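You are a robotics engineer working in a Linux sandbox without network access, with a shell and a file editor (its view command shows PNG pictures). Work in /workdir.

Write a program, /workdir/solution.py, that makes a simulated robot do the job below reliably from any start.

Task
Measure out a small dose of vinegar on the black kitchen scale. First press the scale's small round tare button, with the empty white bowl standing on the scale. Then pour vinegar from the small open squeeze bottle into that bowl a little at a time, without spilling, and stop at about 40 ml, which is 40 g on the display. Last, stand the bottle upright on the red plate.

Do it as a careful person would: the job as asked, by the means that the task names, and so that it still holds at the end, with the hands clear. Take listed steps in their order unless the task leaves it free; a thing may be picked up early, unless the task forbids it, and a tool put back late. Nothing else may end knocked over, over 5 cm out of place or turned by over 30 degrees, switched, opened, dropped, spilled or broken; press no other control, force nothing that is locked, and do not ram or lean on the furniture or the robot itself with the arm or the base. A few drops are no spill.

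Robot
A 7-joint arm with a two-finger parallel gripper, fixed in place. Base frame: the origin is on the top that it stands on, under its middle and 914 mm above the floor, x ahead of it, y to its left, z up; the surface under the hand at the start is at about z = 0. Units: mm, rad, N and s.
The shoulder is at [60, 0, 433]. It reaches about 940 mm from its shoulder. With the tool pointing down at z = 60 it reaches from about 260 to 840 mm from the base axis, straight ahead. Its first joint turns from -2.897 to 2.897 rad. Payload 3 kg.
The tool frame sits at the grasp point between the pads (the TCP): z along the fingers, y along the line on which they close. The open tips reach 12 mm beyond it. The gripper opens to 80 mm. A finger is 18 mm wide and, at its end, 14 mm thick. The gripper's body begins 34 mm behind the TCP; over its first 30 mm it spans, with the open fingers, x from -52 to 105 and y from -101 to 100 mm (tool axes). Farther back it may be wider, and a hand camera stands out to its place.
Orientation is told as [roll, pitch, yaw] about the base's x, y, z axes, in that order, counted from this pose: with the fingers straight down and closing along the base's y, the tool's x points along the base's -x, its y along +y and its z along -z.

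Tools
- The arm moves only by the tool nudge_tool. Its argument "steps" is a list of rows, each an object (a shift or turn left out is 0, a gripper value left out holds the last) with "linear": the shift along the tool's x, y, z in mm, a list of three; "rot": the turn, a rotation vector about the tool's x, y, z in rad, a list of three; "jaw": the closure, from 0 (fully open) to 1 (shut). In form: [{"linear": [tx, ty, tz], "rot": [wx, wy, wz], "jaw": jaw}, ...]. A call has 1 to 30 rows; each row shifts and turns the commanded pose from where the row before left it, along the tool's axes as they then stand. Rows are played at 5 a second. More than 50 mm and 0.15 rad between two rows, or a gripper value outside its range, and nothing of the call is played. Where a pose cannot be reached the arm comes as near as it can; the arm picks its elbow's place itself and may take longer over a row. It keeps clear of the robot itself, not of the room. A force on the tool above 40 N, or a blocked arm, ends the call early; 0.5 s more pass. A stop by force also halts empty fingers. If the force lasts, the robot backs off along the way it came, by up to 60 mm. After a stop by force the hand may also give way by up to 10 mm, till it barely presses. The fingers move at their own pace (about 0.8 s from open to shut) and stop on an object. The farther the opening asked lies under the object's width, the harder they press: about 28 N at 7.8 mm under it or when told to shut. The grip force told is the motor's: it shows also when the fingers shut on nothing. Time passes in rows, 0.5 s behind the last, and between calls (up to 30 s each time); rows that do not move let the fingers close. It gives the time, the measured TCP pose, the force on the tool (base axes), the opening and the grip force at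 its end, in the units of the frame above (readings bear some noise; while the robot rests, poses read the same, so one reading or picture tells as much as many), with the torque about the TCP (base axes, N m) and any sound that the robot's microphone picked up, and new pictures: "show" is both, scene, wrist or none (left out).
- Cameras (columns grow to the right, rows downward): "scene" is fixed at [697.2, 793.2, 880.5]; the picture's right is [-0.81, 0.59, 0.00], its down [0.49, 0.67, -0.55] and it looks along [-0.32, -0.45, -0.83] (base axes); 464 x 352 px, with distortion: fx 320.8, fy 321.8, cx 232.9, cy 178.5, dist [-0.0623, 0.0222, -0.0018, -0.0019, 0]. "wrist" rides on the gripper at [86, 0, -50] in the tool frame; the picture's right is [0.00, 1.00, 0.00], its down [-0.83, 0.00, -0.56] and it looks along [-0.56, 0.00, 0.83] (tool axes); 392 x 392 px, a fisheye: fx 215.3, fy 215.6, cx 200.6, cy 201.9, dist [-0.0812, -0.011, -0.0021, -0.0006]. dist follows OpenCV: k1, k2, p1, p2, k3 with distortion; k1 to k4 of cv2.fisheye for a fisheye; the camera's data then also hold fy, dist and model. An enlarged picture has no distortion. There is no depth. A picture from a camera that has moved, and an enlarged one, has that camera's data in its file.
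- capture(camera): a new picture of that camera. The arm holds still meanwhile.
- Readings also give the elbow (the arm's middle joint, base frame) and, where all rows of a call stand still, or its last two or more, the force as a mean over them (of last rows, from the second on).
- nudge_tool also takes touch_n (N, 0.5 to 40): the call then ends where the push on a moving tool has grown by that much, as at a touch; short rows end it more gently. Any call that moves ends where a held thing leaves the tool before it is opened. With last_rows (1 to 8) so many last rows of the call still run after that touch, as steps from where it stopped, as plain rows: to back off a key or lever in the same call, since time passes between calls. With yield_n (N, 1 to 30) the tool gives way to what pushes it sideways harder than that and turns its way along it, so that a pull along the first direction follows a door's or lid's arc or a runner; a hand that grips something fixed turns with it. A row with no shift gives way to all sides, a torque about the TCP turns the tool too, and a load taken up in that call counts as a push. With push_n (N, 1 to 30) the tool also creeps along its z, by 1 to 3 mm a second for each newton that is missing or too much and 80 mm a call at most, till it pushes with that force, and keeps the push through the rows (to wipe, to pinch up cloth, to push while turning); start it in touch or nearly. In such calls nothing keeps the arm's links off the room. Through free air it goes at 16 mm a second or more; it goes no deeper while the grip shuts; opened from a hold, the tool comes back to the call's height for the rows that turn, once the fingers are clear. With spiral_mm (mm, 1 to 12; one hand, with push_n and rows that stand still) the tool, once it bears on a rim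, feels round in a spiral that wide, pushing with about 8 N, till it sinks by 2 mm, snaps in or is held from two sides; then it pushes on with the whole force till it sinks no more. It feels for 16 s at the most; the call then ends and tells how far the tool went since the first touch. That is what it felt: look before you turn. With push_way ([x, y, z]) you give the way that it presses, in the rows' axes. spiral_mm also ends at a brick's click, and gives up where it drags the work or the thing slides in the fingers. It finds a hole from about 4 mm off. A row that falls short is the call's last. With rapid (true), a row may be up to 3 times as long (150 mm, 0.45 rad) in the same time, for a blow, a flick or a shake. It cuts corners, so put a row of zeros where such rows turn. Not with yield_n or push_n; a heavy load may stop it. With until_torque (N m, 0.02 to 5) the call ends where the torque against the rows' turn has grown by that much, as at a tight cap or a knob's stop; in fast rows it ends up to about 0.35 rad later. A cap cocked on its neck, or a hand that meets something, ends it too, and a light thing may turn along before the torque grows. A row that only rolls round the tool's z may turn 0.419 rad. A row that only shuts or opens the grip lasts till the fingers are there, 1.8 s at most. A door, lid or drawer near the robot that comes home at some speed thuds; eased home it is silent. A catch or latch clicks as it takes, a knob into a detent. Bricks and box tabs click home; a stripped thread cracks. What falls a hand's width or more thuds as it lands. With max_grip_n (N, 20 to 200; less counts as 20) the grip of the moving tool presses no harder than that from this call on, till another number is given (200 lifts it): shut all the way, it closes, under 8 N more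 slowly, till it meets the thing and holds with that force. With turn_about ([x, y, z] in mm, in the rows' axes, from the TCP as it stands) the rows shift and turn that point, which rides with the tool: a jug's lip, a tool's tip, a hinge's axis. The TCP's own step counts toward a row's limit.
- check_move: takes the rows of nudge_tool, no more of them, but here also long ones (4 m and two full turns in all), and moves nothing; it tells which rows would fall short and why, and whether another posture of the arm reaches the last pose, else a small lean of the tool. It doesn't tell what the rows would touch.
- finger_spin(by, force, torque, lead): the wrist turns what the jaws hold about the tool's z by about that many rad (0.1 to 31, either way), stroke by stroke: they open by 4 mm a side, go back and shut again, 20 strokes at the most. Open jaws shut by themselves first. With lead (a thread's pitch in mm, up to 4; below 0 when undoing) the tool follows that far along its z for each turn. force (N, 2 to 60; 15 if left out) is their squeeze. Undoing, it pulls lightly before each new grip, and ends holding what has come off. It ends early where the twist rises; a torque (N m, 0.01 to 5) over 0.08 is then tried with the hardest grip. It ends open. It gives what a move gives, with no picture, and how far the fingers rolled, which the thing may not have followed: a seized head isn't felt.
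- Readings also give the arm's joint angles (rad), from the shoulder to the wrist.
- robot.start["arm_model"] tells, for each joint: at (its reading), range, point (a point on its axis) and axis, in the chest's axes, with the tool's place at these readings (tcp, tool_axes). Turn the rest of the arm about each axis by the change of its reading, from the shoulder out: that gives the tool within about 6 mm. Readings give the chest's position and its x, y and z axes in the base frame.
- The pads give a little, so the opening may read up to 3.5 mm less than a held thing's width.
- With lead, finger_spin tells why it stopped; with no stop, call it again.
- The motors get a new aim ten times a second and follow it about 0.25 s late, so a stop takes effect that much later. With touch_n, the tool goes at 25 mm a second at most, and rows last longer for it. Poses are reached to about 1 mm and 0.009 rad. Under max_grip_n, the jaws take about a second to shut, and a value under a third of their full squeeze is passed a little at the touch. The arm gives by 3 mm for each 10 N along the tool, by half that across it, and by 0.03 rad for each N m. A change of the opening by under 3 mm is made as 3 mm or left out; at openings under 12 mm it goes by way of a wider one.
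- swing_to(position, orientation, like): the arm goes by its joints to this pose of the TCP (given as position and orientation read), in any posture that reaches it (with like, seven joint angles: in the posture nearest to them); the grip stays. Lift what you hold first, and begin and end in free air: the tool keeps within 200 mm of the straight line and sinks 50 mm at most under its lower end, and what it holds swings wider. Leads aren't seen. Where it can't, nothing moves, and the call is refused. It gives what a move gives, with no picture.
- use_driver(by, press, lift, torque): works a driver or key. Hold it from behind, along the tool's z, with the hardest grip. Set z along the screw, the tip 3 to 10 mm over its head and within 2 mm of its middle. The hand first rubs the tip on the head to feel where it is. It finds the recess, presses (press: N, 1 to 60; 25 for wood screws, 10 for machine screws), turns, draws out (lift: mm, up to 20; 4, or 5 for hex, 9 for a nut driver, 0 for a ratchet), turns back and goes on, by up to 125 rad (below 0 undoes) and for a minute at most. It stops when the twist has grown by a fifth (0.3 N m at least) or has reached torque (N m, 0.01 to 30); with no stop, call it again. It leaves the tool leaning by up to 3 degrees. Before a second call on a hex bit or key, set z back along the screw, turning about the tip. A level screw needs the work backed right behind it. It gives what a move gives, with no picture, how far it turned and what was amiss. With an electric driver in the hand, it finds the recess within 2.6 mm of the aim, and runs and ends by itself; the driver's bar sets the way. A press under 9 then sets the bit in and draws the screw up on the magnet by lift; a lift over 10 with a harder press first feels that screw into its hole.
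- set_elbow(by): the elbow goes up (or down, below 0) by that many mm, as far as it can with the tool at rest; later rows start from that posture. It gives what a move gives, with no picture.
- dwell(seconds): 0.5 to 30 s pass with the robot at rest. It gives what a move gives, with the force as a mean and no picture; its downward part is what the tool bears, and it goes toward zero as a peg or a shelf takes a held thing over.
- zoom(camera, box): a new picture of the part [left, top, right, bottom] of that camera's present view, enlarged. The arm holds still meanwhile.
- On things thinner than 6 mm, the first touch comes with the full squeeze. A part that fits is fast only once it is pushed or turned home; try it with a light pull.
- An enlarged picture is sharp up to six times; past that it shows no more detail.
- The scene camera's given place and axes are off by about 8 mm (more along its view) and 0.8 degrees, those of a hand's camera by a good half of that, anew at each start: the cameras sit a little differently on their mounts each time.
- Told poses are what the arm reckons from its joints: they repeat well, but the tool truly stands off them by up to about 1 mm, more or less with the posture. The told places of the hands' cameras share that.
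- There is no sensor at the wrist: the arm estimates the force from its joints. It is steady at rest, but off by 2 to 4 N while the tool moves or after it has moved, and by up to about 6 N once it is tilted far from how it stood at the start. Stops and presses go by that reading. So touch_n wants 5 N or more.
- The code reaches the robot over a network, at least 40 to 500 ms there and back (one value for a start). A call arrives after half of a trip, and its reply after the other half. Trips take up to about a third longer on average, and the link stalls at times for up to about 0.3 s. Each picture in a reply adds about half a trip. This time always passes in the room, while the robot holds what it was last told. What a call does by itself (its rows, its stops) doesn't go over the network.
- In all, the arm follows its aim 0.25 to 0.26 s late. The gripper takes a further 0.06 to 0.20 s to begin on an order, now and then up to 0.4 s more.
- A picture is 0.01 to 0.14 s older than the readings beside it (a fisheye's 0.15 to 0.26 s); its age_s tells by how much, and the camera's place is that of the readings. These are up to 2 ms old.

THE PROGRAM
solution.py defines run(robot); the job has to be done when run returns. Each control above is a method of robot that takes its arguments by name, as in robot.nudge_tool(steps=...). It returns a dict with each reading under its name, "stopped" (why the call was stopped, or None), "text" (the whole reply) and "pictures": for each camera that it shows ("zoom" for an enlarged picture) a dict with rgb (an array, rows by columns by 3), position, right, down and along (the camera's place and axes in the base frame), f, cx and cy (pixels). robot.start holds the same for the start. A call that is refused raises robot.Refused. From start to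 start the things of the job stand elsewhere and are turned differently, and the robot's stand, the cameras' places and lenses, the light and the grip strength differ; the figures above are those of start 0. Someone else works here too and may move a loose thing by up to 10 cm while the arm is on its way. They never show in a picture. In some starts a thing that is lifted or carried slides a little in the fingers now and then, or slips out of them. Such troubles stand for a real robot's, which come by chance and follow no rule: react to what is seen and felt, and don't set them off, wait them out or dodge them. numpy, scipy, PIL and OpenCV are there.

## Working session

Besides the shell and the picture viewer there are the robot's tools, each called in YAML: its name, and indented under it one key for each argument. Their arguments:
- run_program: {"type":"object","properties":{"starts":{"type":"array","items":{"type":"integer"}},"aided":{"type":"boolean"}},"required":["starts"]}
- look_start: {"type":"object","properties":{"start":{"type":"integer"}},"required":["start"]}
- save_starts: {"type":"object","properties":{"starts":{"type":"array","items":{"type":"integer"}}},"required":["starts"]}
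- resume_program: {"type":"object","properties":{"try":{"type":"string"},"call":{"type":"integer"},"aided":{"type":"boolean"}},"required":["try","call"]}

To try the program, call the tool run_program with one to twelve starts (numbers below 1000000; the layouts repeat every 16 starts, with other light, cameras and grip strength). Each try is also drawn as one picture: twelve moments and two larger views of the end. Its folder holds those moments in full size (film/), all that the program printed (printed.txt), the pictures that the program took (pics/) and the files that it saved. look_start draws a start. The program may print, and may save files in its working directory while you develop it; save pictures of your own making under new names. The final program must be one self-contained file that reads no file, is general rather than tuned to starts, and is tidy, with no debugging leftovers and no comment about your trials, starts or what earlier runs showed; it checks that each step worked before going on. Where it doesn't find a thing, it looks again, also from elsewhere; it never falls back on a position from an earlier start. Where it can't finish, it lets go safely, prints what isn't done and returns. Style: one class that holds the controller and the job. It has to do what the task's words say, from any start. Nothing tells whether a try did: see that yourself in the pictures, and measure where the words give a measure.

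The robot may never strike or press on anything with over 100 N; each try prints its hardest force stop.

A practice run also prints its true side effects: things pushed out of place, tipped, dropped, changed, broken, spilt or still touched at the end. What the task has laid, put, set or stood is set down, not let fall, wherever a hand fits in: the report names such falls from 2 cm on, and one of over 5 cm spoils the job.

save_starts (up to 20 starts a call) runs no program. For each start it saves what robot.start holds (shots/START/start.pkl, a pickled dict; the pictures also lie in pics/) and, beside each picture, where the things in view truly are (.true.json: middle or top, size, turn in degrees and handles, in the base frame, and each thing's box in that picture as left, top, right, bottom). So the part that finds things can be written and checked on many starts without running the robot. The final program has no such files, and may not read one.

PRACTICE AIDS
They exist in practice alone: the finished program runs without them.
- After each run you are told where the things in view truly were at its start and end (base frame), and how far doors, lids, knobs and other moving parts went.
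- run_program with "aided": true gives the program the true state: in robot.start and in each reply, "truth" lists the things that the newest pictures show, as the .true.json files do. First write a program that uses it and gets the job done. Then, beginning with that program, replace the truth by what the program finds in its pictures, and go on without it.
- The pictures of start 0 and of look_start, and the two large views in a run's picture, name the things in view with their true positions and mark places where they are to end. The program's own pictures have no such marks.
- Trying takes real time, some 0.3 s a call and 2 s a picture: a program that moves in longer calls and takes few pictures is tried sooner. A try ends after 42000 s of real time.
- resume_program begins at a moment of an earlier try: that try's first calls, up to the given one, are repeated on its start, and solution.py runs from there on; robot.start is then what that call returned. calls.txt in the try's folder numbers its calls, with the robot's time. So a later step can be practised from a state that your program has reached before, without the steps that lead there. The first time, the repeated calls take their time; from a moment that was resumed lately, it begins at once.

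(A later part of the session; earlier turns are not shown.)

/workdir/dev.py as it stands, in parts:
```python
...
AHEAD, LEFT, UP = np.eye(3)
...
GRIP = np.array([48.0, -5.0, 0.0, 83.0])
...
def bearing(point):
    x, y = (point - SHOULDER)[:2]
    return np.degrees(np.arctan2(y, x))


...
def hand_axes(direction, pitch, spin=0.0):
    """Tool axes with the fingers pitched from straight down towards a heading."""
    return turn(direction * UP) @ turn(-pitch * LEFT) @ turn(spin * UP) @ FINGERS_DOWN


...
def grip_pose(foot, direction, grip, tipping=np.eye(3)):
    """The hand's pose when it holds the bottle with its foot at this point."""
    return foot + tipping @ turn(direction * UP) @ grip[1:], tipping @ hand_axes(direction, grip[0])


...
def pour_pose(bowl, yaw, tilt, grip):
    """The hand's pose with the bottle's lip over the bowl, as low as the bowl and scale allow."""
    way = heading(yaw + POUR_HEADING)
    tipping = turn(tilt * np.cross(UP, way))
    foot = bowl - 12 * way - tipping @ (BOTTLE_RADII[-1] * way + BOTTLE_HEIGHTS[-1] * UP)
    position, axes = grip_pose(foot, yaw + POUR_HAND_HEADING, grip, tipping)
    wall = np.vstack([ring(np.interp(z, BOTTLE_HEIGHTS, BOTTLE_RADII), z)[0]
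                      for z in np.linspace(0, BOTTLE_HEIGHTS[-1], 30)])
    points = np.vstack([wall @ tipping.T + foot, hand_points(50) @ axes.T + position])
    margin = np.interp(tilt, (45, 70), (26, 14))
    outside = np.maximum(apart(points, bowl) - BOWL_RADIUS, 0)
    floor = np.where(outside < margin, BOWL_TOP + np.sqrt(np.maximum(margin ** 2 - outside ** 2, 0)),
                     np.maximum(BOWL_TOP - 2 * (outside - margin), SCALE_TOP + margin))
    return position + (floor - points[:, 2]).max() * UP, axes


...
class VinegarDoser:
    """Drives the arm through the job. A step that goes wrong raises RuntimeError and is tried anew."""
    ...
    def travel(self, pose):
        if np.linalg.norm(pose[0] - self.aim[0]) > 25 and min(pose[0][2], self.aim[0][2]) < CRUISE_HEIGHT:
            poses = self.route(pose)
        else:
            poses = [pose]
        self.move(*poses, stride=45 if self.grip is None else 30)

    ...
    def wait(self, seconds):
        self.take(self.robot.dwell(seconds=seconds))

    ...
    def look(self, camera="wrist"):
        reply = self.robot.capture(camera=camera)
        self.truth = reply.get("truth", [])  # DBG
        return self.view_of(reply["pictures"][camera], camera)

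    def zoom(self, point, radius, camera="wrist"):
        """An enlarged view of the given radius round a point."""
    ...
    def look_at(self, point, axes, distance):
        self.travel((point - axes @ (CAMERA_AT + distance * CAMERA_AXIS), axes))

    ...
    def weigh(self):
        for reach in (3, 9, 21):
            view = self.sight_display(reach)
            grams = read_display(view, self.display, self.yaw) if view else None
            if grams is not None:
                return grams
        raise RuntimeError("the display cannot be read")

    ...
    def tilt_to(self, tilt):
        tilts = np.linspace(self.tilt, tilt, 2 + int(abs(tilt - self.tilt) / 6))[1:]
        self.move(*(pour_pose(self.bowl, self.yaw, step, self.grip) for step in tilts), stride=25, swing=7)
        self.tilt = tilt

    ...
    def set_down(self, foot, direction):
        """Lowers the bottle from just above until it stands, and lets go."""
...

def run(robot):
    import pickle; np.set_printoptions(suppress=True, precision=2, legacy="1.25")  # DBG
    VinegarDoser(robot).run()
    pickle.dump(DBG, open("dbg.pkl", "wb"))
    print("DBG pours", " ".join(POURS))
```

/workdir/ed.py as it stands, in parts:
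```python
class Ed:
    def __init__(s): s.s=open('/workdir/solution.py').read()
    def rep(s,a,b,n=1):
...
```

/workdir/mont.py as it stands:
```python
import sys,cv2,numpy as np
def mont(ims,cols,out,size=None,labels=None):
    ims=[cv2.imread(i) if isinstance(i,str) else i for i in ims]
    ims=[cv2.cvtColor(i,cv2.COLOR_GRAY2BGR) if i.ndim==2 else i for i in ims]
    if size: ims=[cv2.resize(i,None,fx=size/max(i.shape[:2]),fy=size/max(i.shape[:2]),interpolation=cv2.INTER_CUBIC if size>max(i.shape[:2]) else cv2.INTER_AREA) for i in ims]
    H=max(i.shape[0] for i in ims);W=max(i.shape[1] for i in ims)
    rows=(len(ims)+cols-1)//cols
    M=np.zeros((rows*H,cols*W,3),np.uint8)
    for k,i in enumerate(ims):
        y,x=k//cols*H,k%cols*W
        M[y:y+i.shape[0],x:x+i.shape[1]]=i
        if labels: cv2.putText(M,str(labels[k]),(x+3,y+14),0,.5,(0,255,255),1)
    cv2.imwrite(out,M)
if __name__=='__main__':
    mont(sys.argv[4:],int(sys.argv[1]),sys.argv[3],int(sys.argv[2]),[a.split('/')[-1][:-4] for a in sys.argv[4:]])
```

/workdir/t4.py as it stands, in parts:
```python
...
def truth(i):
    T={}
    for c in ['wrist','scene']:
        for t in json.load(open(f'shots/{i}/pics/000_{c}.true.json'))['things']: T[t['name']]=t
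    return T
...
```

```bash
cd /workdir && tail -22 runs/010_start3/calls.txt; cat > exp_look.py <<'EOF'
src=open('/workdir/dev.py').read()
src=src[:src.index('def run(robot):')]+'''
def run(robot):
    d=VinegarDoser(robot)
    b=np.array([517.,655,0])
    d.look_at(b, hand_axes(bearing(b),0), 300)
    d.look()
    d.zoom(b+40*UP,70)
    for off in ([100,-100,0],[-100,-100,0],[100,100,0],[-100,100,0]):
        d.zoom(b+np.array(off),110)
'''
open('/workdir/solution.py','w').write(src)
EOF
python3 exp_look.py
```

```text
427 343.8 s zoom
428 346.0 s dwell
429 346.2 s zoom
430 349.9 s nudge_tool
431 350.0 s zoom
432 352.3 s dwell
433 352.4 s zoom
434 356.6 s nudge_tool
435 356.7 s check_move
436 361.7 s nudge_tool
437 361.9 s capture
438 362.1 s capture
439 366.2 s nudge_tool
440 366.3 s capture
441 366.6 s capture
442 369.9 s nudge_tool
443 372.7 s nudge_tool
444 374.5 s nudge_tool
445 376.4 s nudge_tool
446 378.8 s nudge_tool
447 379.0 s zoom
448 379.2 s capture
```

resume_program:
  try: "010_start3"
  call: 448
  aided: true

```text
start 3: the program ran to its end; ended at 386 s after 9 calls; force stops 0; side effects: none; picture: runs/011_start3/film.png
truly, at the start (base frame, mm): kitchen scale tare button middle [631.0, 628.0, 19.0], slid to -0.0 (shut 0.0, open 2.0); vinegar squeeze bottle middle [453.0, 344.0, 58.0], turned -42.0 degrees; small white bowl middle [517.0, 655.0, 46.0], turned 45.0 degrees; red side plate middle [241.0, 439.0, 14.0], turned 68.0 degrees
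truly, at the end (base frame, mm): kitchen scale tare button middle [631.0, 628.0, 19.0], slid to -0.0 (shut 0.0, open 2.0); vinegar squeeze bottle middle [240.0, 446.0, 63.0], turned -16.0 degrees; small white bowl middle [517.0, 655.0, 46.0], turned 45.0 degrees; red side plate middle [241.0, 439.0, 14.0], turned 68.0 degrees; kitchen scale middle [530.0, 643.0, 9.0], turned 49.0 degrees; dial middle [325.0, 721.0, 48.0], turned to 0.0 degrees (shut 0.0, open 355.0); kitchen timer middle [325.0, 721.0, 17.0], turned 35.0 degrees; nozzle cap middle [531.0, 884.0, 23.0], turned 45.0 degrees; frying oil bottle middle [223.0, 873.0, 134.0], turned 45.0 degrees
truly, parts that move: kitchen scale tare button slides from 0 (shut) to 2 (open) mm: -0 at the start, -0 to 1.8 on the way, -0 at the end; dial turns from 0 (shut) to 355 (open) degrees: 0 at the start, 0 to 0 on the way, 0 at the end; induction plate heat dial turns from 210 (shut) to 0 (open) degrees: 210 at the start, 210 to 210 on the way, 210 at the end; kitchen tongs arm turns from 0 (shut) to 7 (open) degrees: -0 at the start, -0 to -0 on the way, -0 at the end
```

```bash
cd /workdir && ls runs/011_start3/pics; python3 mont.py 3 600 view/a.png $(ls runs/011_start3/pics/*.png | tail -6)
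```

```text
487_wrist.json
487_wrist.png
488_scene.json
488_scene.png
489_wrist.json
489_wrist.png
491_wrist.json
491_wrist.png
492_zoom.json
492_zoom.png
493_zoom.json
493_zoom.png
494_zoom.json
494_zoom.png
495_zoom.json
495_zoom.png
496_zoom.json
496_zoom.png
```

View /workdir/view/a.png

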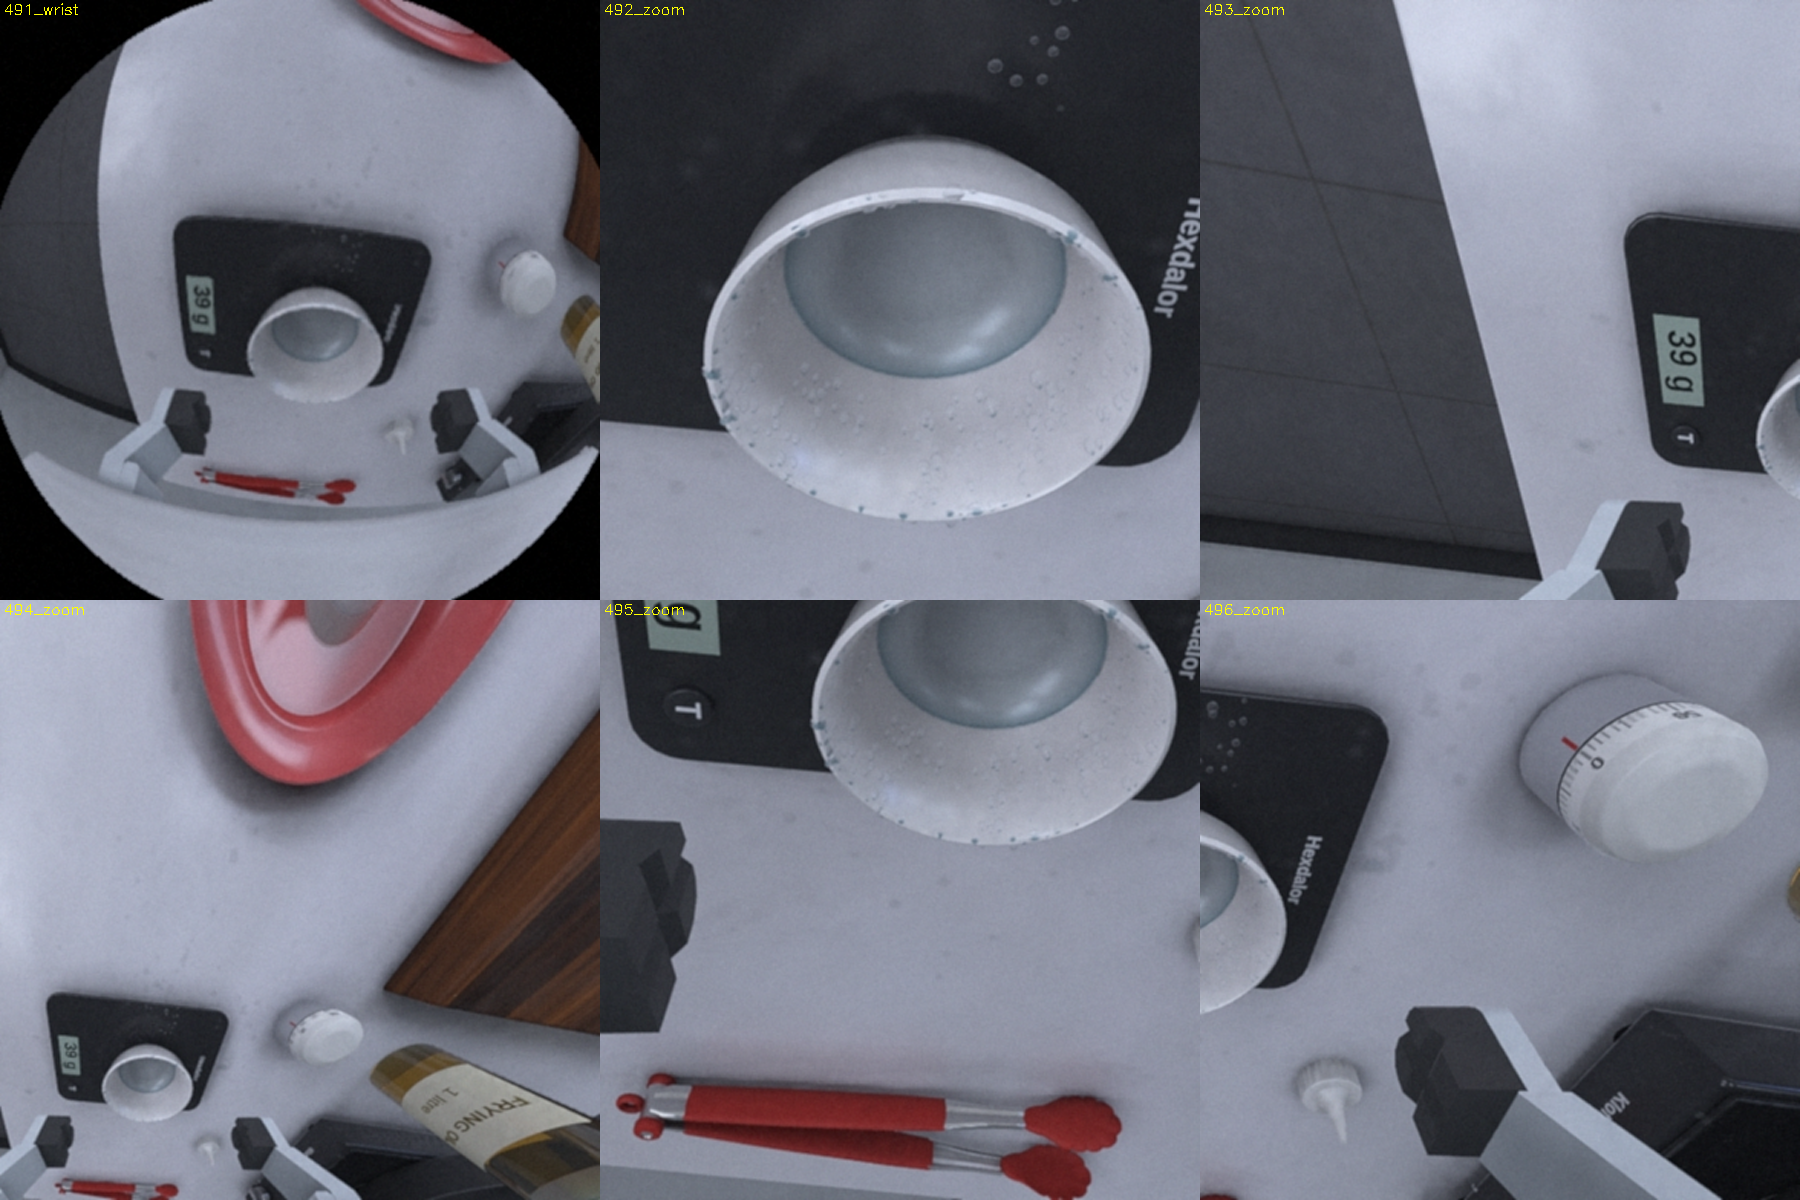

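```bash
cd /workdir && sed -n '38,52p' runs/010_start3/calls.txt; cat > exp_pour.py <<'EOF'
import sys
off,margin,step,hold=map(float,sys.argv[1:5])
src=open('/workdir/dev.py').read()
src=src.replace('bowl - 12 * way',f'bowl + {off} * way').replace('(26, 14))',f'(26, {margin}))')
src=src[:src.index('def run(robot):')]+f'''
def run(robot):
    d=VinegarDoser(robot)
    print(d.truth[:2])
    d.mount=np.array([-0.24,-5.28,-2.99,0.21,-0.07,0.1]); d.display=np.array([597.6,588.1,0]); d.yaw=48.6
    b=d.bowl=np.array([517.,655,0]); d.grip=GRIP; d.tilt=42.0; d.plate=np.array([241.,439,0])
    d.tilt_to(78)
    g=0; log=[]; t0=d.readings["clock"]
    while g<38 and d.tilt<112:
        d.tilt_to(d.tilt+{step})
        for k in range(int({hold})):
            g=d.weigh(); log.append(f"{{d.readings['clock']-t0:.1f}}s {{d.tilt:.1f}}/{{g}}")
            if g>=38: break
            if k<{hold}-1: d.wait(0.5)
        if 15<g<25: d.zoom(b+60*UP,70,"scene")
    d.tilt_to(d.tilt-12); print(log, d.weigh()); d.wait(2); print(d.weigh())
    d.tilt_to(0)
    direction=bearing(d.plate)+70
    d.travel(grip_pose(d.plate+45*UP,direction,GRIP)); d.set_down(d.plate+5*UP,direction)
    d.look_at(b, hand_axes(bearing(b),0), 300)
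    d.zoom(b+40*UP,70); d.zoom(b,170)
'''
open('/workdir/solution.py','w').write(src)
EOF
python3 exp_pour.py -12 14 3 1
```

```text
38 57.4 s nudge_tool
39 57.6 s zoom
40 62.1 s nudge_tool
41 64.1 s nudge_tool
42 67.2 s nudge_tool
43 67.3 s capture
44 73.2 s nudge_tool
45 73.3 s capture
46 73.6 s capture
47 76.3 s nudge_tool
48 80.4 s nudge_tool
49 80.5 s zoom
50 82.8 s dwell
51 82.9 s zoom
52 83.1 s capture
```

resume_program:
  try: "010_start3"
  call: 49
  aided: true

```text
start 3: the program ran to its end; ended at 123 s after 29 calls; force stops 0; side effects: none; picture: runs/012_start3/film.png
truly, at the start (base frame, mm): kitchen scale tare button middle [631.0, 628.0, 19.0], slid to -0.0 (shut 0.0, open 2.0); vinegar squeeze bottle middle [453.0, 344.0, 58.0], turned -42.0 degrees; small white bowl middle [517.0, 655.0, 46.0], turned 45.0 degrees; red side plate middle [241.0, 439.0, 14.0], turned 68.0 degrees
truly, at the end (base frame, mm): kitchen scale tare button middle [631.0, 628.0, 19.0], slid to -0.0 (shut 0.0, open 2.0); vinegar squeeze bottle middle [243.0, 439.0, 63.0], turned -15.0 degrees; small white bowl middle [517.0, 655.0, 46.0], turned 45.0 degrees; red side plate middle [241.0, 439.0, 14.0], turned 68.0 degrees; kitchen scale middle [530.0, 643.0, 9.0], turned 49.0 degrees; dial middle [325.0, 721.0, 48.0], turned to 0.0 degrees (shut 0.0, open 355.0); kitchen timer middle [325.0, 721.0, 17.0], turned 35.0 degrees; nozzle cap middle [531.0, 884.0, 23.0], turned 45.0 degrees; frying oil bottle middle [223.0, 873.0, 134.0], turned 45.0 degrees
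truly, parts that move: kitchen scale tare button slides from 0 (shut) to 2 (open) mm: -0 at the start, -0 to 1.8 on the way, -0 at the end; dial turns from 0 (shut) to 355 (open) degrees: 0 at the start, 0 to 0 on the way, 0 at the end; induction plate heat dial turns from 210 (shut) to 0 (open) degrees: 210 at the start, 210 to 210 on the way, 210 at the end; kitchen tongs arm turns from 0 (shut) to 7 (open) degrees: -0 at the start, -0 to -0 on the way, -0 at the end
[{'name': 'kitchen scale tare button', 'centre': [631.0, 628.0, 19.0], 'handles': [[631.0, 628.0, 21.0]], 'moves': 'slides', 'axis': [0.0, 0.0, -1.0], 'now': -0.0, 'shut_open': [0.0, 2.0]}, {'name': 'vinegar squeeze bottle', 'centre': [580.0, 637.0, 136.0], 'size': [50.0, 50.0, 116.0], 'yaw': -29.0, 'tilt': 42, 'foot_top_z': [74.0, 199.0]}]
['1.1s 81.0/0', '2.4s 84.0/0', '3.7s 87.0/11', '4.9s 90.0/23', '6.4s 93.0/35', '7.7s 96.0/46'] 50
50
DBG move [245. 436. 128.] 2.2 0.2  [-0.209, 1.038, 0.983, 2.471, 0.007, 0.201, -1.848] [4.2, -0.2, -4.4]
DBG move [245. 436.  78.] 11.5 0.6 stopped in row 10: the force on the tool changed b [-0.145, 1.11, 0.901, 2.417, -0.023, 0.162, -1.878] [2.5, 0.2, -0.4]
DBG set down [0.4 0.4 1.5]
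DBG move [470. 588. 199.] 2.0 0.4  [1.04, 0.806, -0.103, 1.478, 0.103, 0.869, -0.058] [0.7, 0.2, 0.4]
```

```bash
cd /workdir && python3 mont.py 3 600 view/a.png $(ls runs/012_start3/pics/*zoom.png | sed -n '5p') $(ls runs/012_start3/pics/*.png | tail -2); python3 exp_pour.py 15 8 1.5 1
```

```text
(no output)
```

View /workdir/view/a.png

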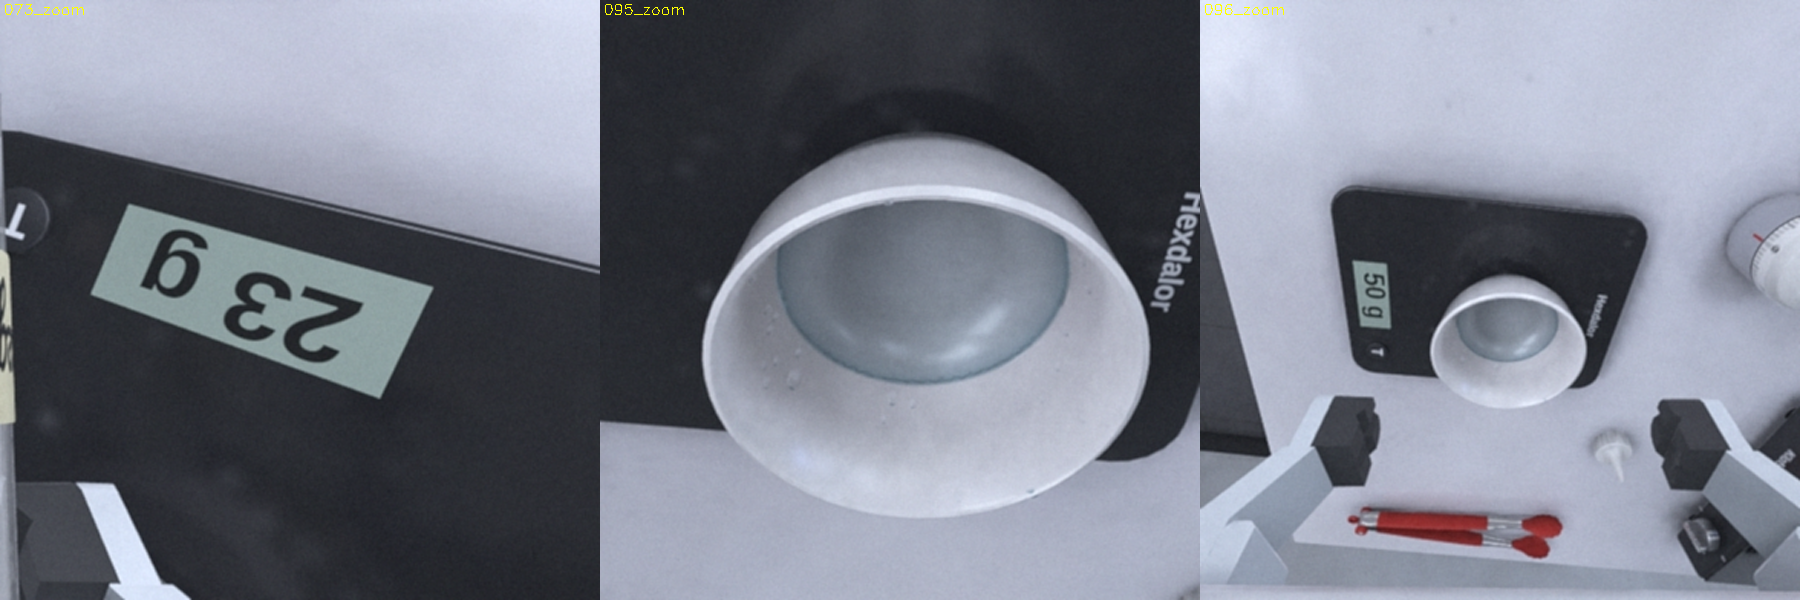

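```bash
cd /workdir && cat > exp_pour.py <<'EOF'
import sys
off,margin=map(float,sys.argv[1:3]); steps=eval(sys.argv[3])
src=open('/workdir/dev.py').read()
src=src.replace('bowl - 12 * way',f'bowl + {off} * way').replace('(26, 14))',f'(26, {margin}))')
src=src[:src.index('def run(robot):')]+f'''
def run(robot):
    d=VinegarDoser(robot)
    d.mount=np.array([-0.24,-5.28,-2.99,0.21,-0.07,0.1]); d.display=np.array([597.6,588.1,0]); d.yaw=48.6
    b=d.bowl=np.array([517.,655,0]); d.grip=GRIP; d.tilt=42.0; d.plate=np.array([241.,439,0])
    d.tilt_to(77)
    g=0; log=[]; t0=d.readings["clock"]
    while g<1:
        d.tilt_to(d.tilt+2); g=d.weigh(); print(d.tilt,g)
    th=d.tilt
    for s in [None]+{steps}:
        if s is not None:
            th+=s; d.tilt_to(th)
        d.tilt_to(th-10)
        W=[d.weigh()]
        for k in range(3):
            d.wait(1); W.append(d.weigh())
        print(s, th, W, round(d.readings["clock"]-t0,1), d.readings["joint angles"])
    d.tilt_to(0)
    direction=bearing(d.plate)+70
    d.travel(grip_pose(d.plate+45*UP,direction,GRIP)); d.set_down(d.plate+5*UP,direction)
    d.look_at(b, hand_axes(bearing(b),0), 300)
    d.zoom(b+40*UP,70); d.zoom(b,170)
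'''
open('/workdir/solution.py','w').write(src)
EOF
python3 exp_pour.py -12 14 "[2.5,2.5,2.5,1.5,0,0,1,0.5]"
```

```text
(no output)
```

resume_program:
  try: "010_start3"
  call: 49
  aided: true

```text
start 3: the program ran to its end; ended at 197 s after 101 calls; force stops 0; side effects: none; picture: runs/013_start3/film.png
truly, at the start (base frame, mm): kitchen scale tare button middle [631.0, 628.0, 19.0], slid to -0.0 (shut 0.0, open 2.0); vinegar squeeze bottle middle [453.0, 344.0, 58.0], turned -42.0 degrees; small white bowl middle [517.0, 655.0, 46.0], turned 45.0 degrees; red side plate middle [241.0, 439.0, 14.0], turned 68.0 degrees
truly, at the end (base frame, mm): kitchen scale tare button middle [631.0, 628.0, 19.0], slid to -0.0 (shut 0.0, open 2.0); vinegar squeeze bottle middle [240.0, 439.0, 63.0], turned -15.0 degrees; small white bowl middle [517.0, 655.0, 46.0], turned 45.0 degrees; red side plate middle [241.0, 439.0, 14.0], turned 68.0 degrees; kitchen scale middle [530.0, 643.0, 9.0], turned 49.0 degrees; dial middle [325.0, 721.0, 48.0], turned to 0.0 degrees (shut 0.0, open 355.0); kitchen timer middle [325.0, 721.0, 17.0], turned 35.0 degrees; nozzle cap middle [531.0, 884.0, 23.0], turned 45.0 degrees; frying oil bottle middle [223.0, 873.0, 134.0], turned 45.0 degrees
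truly, parts that move: kitchen scale tare button slides from 0 (shut) to 2 (open) mm: -0 at the start, -0 to -0 on the way, -0 at the end; dial turns from 0 (shut) to 355 (open) degrees: 0 at the start, 0 to 0 on the way, 0 at the end; induction plate heat dial turns from 210 (shut) to 0 (open) degrees: 210 at the start, 210 to 210 on the way, 210 at the end; kitchen tongs arm turns from 0 (shut) to 7 (open) degrees: -0 at the start, -0 to -0 on the way, -0 at the end
79 0
81 0
83 0
85 5
None 85 [8, 6, 6, 6] 11.7 [1.154, 1.168, -0.393, 1.309, -0.635, 0.101, -0.805]
2.5 87.5 [16, 16, 14, 14] 20.6 [1.203, 1.185, -0.457, 1.306, -0.654, 0.105, -0.756]
2.5 90.0 [28, 28, 28, 28] 31.0 [1.257, 1.206, -0.531, 1.309, -0.672, 0.098, -0.693]
2.5 92.5 [37, 37, 37, 37] 39.9 [1.304, 1.23, -0.597, 1.309, -0.688, 0.093, -0.639]
1.5 94.0 [46, 46, 46, 46] 49.6 [1.333, 1.25, -0.639, 1.311, -0.656, 0.089, -0.642]
0 94.0 [48, 48, 48, 48] 58.4 [1.335, 1.248, -0.639, 1.312, -0.663, 0.086, -0.635]
0 94.0 [49, 49, 49, 49] 67.1 [1.33, 1.246, -0.632, 1.311, -0.667, 0.091, -0.639]
1 95.0 [51, 51, 51, 51] 76.0 [1.351, 1.26, -0.661, 1.307, -0.675, 0.093, -0.611]
0.5 95.5 [53, 53, 53, 53] 84.9 [1.361, 1.264, -0.675, 1.311, -0.681, 0.094, -0.595]
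DBG move [245. 436. 128.] 3.5 0.3  [-0.204, 1.038, 0.979, 2.47, 0.012, 0.195, -1.854] [2.6, 1.7, -1.6]
DBG move [245. 436.  78.] 11.3 0.2 stopped in row 12: the force on the tool changed b [-0.15, 1.117, 0.904, 2.417, -0.016, 0.168, -1.881] [1.8, 1.1, -1.6]
DBG set down [-1.4  0.6  1.2]
```

```bash
cd /workdir && python3 mont.py 2 700 view/a.png $(ls runs/013_start3/pics/*.png | tail -2)
```

```text
(no output)
```

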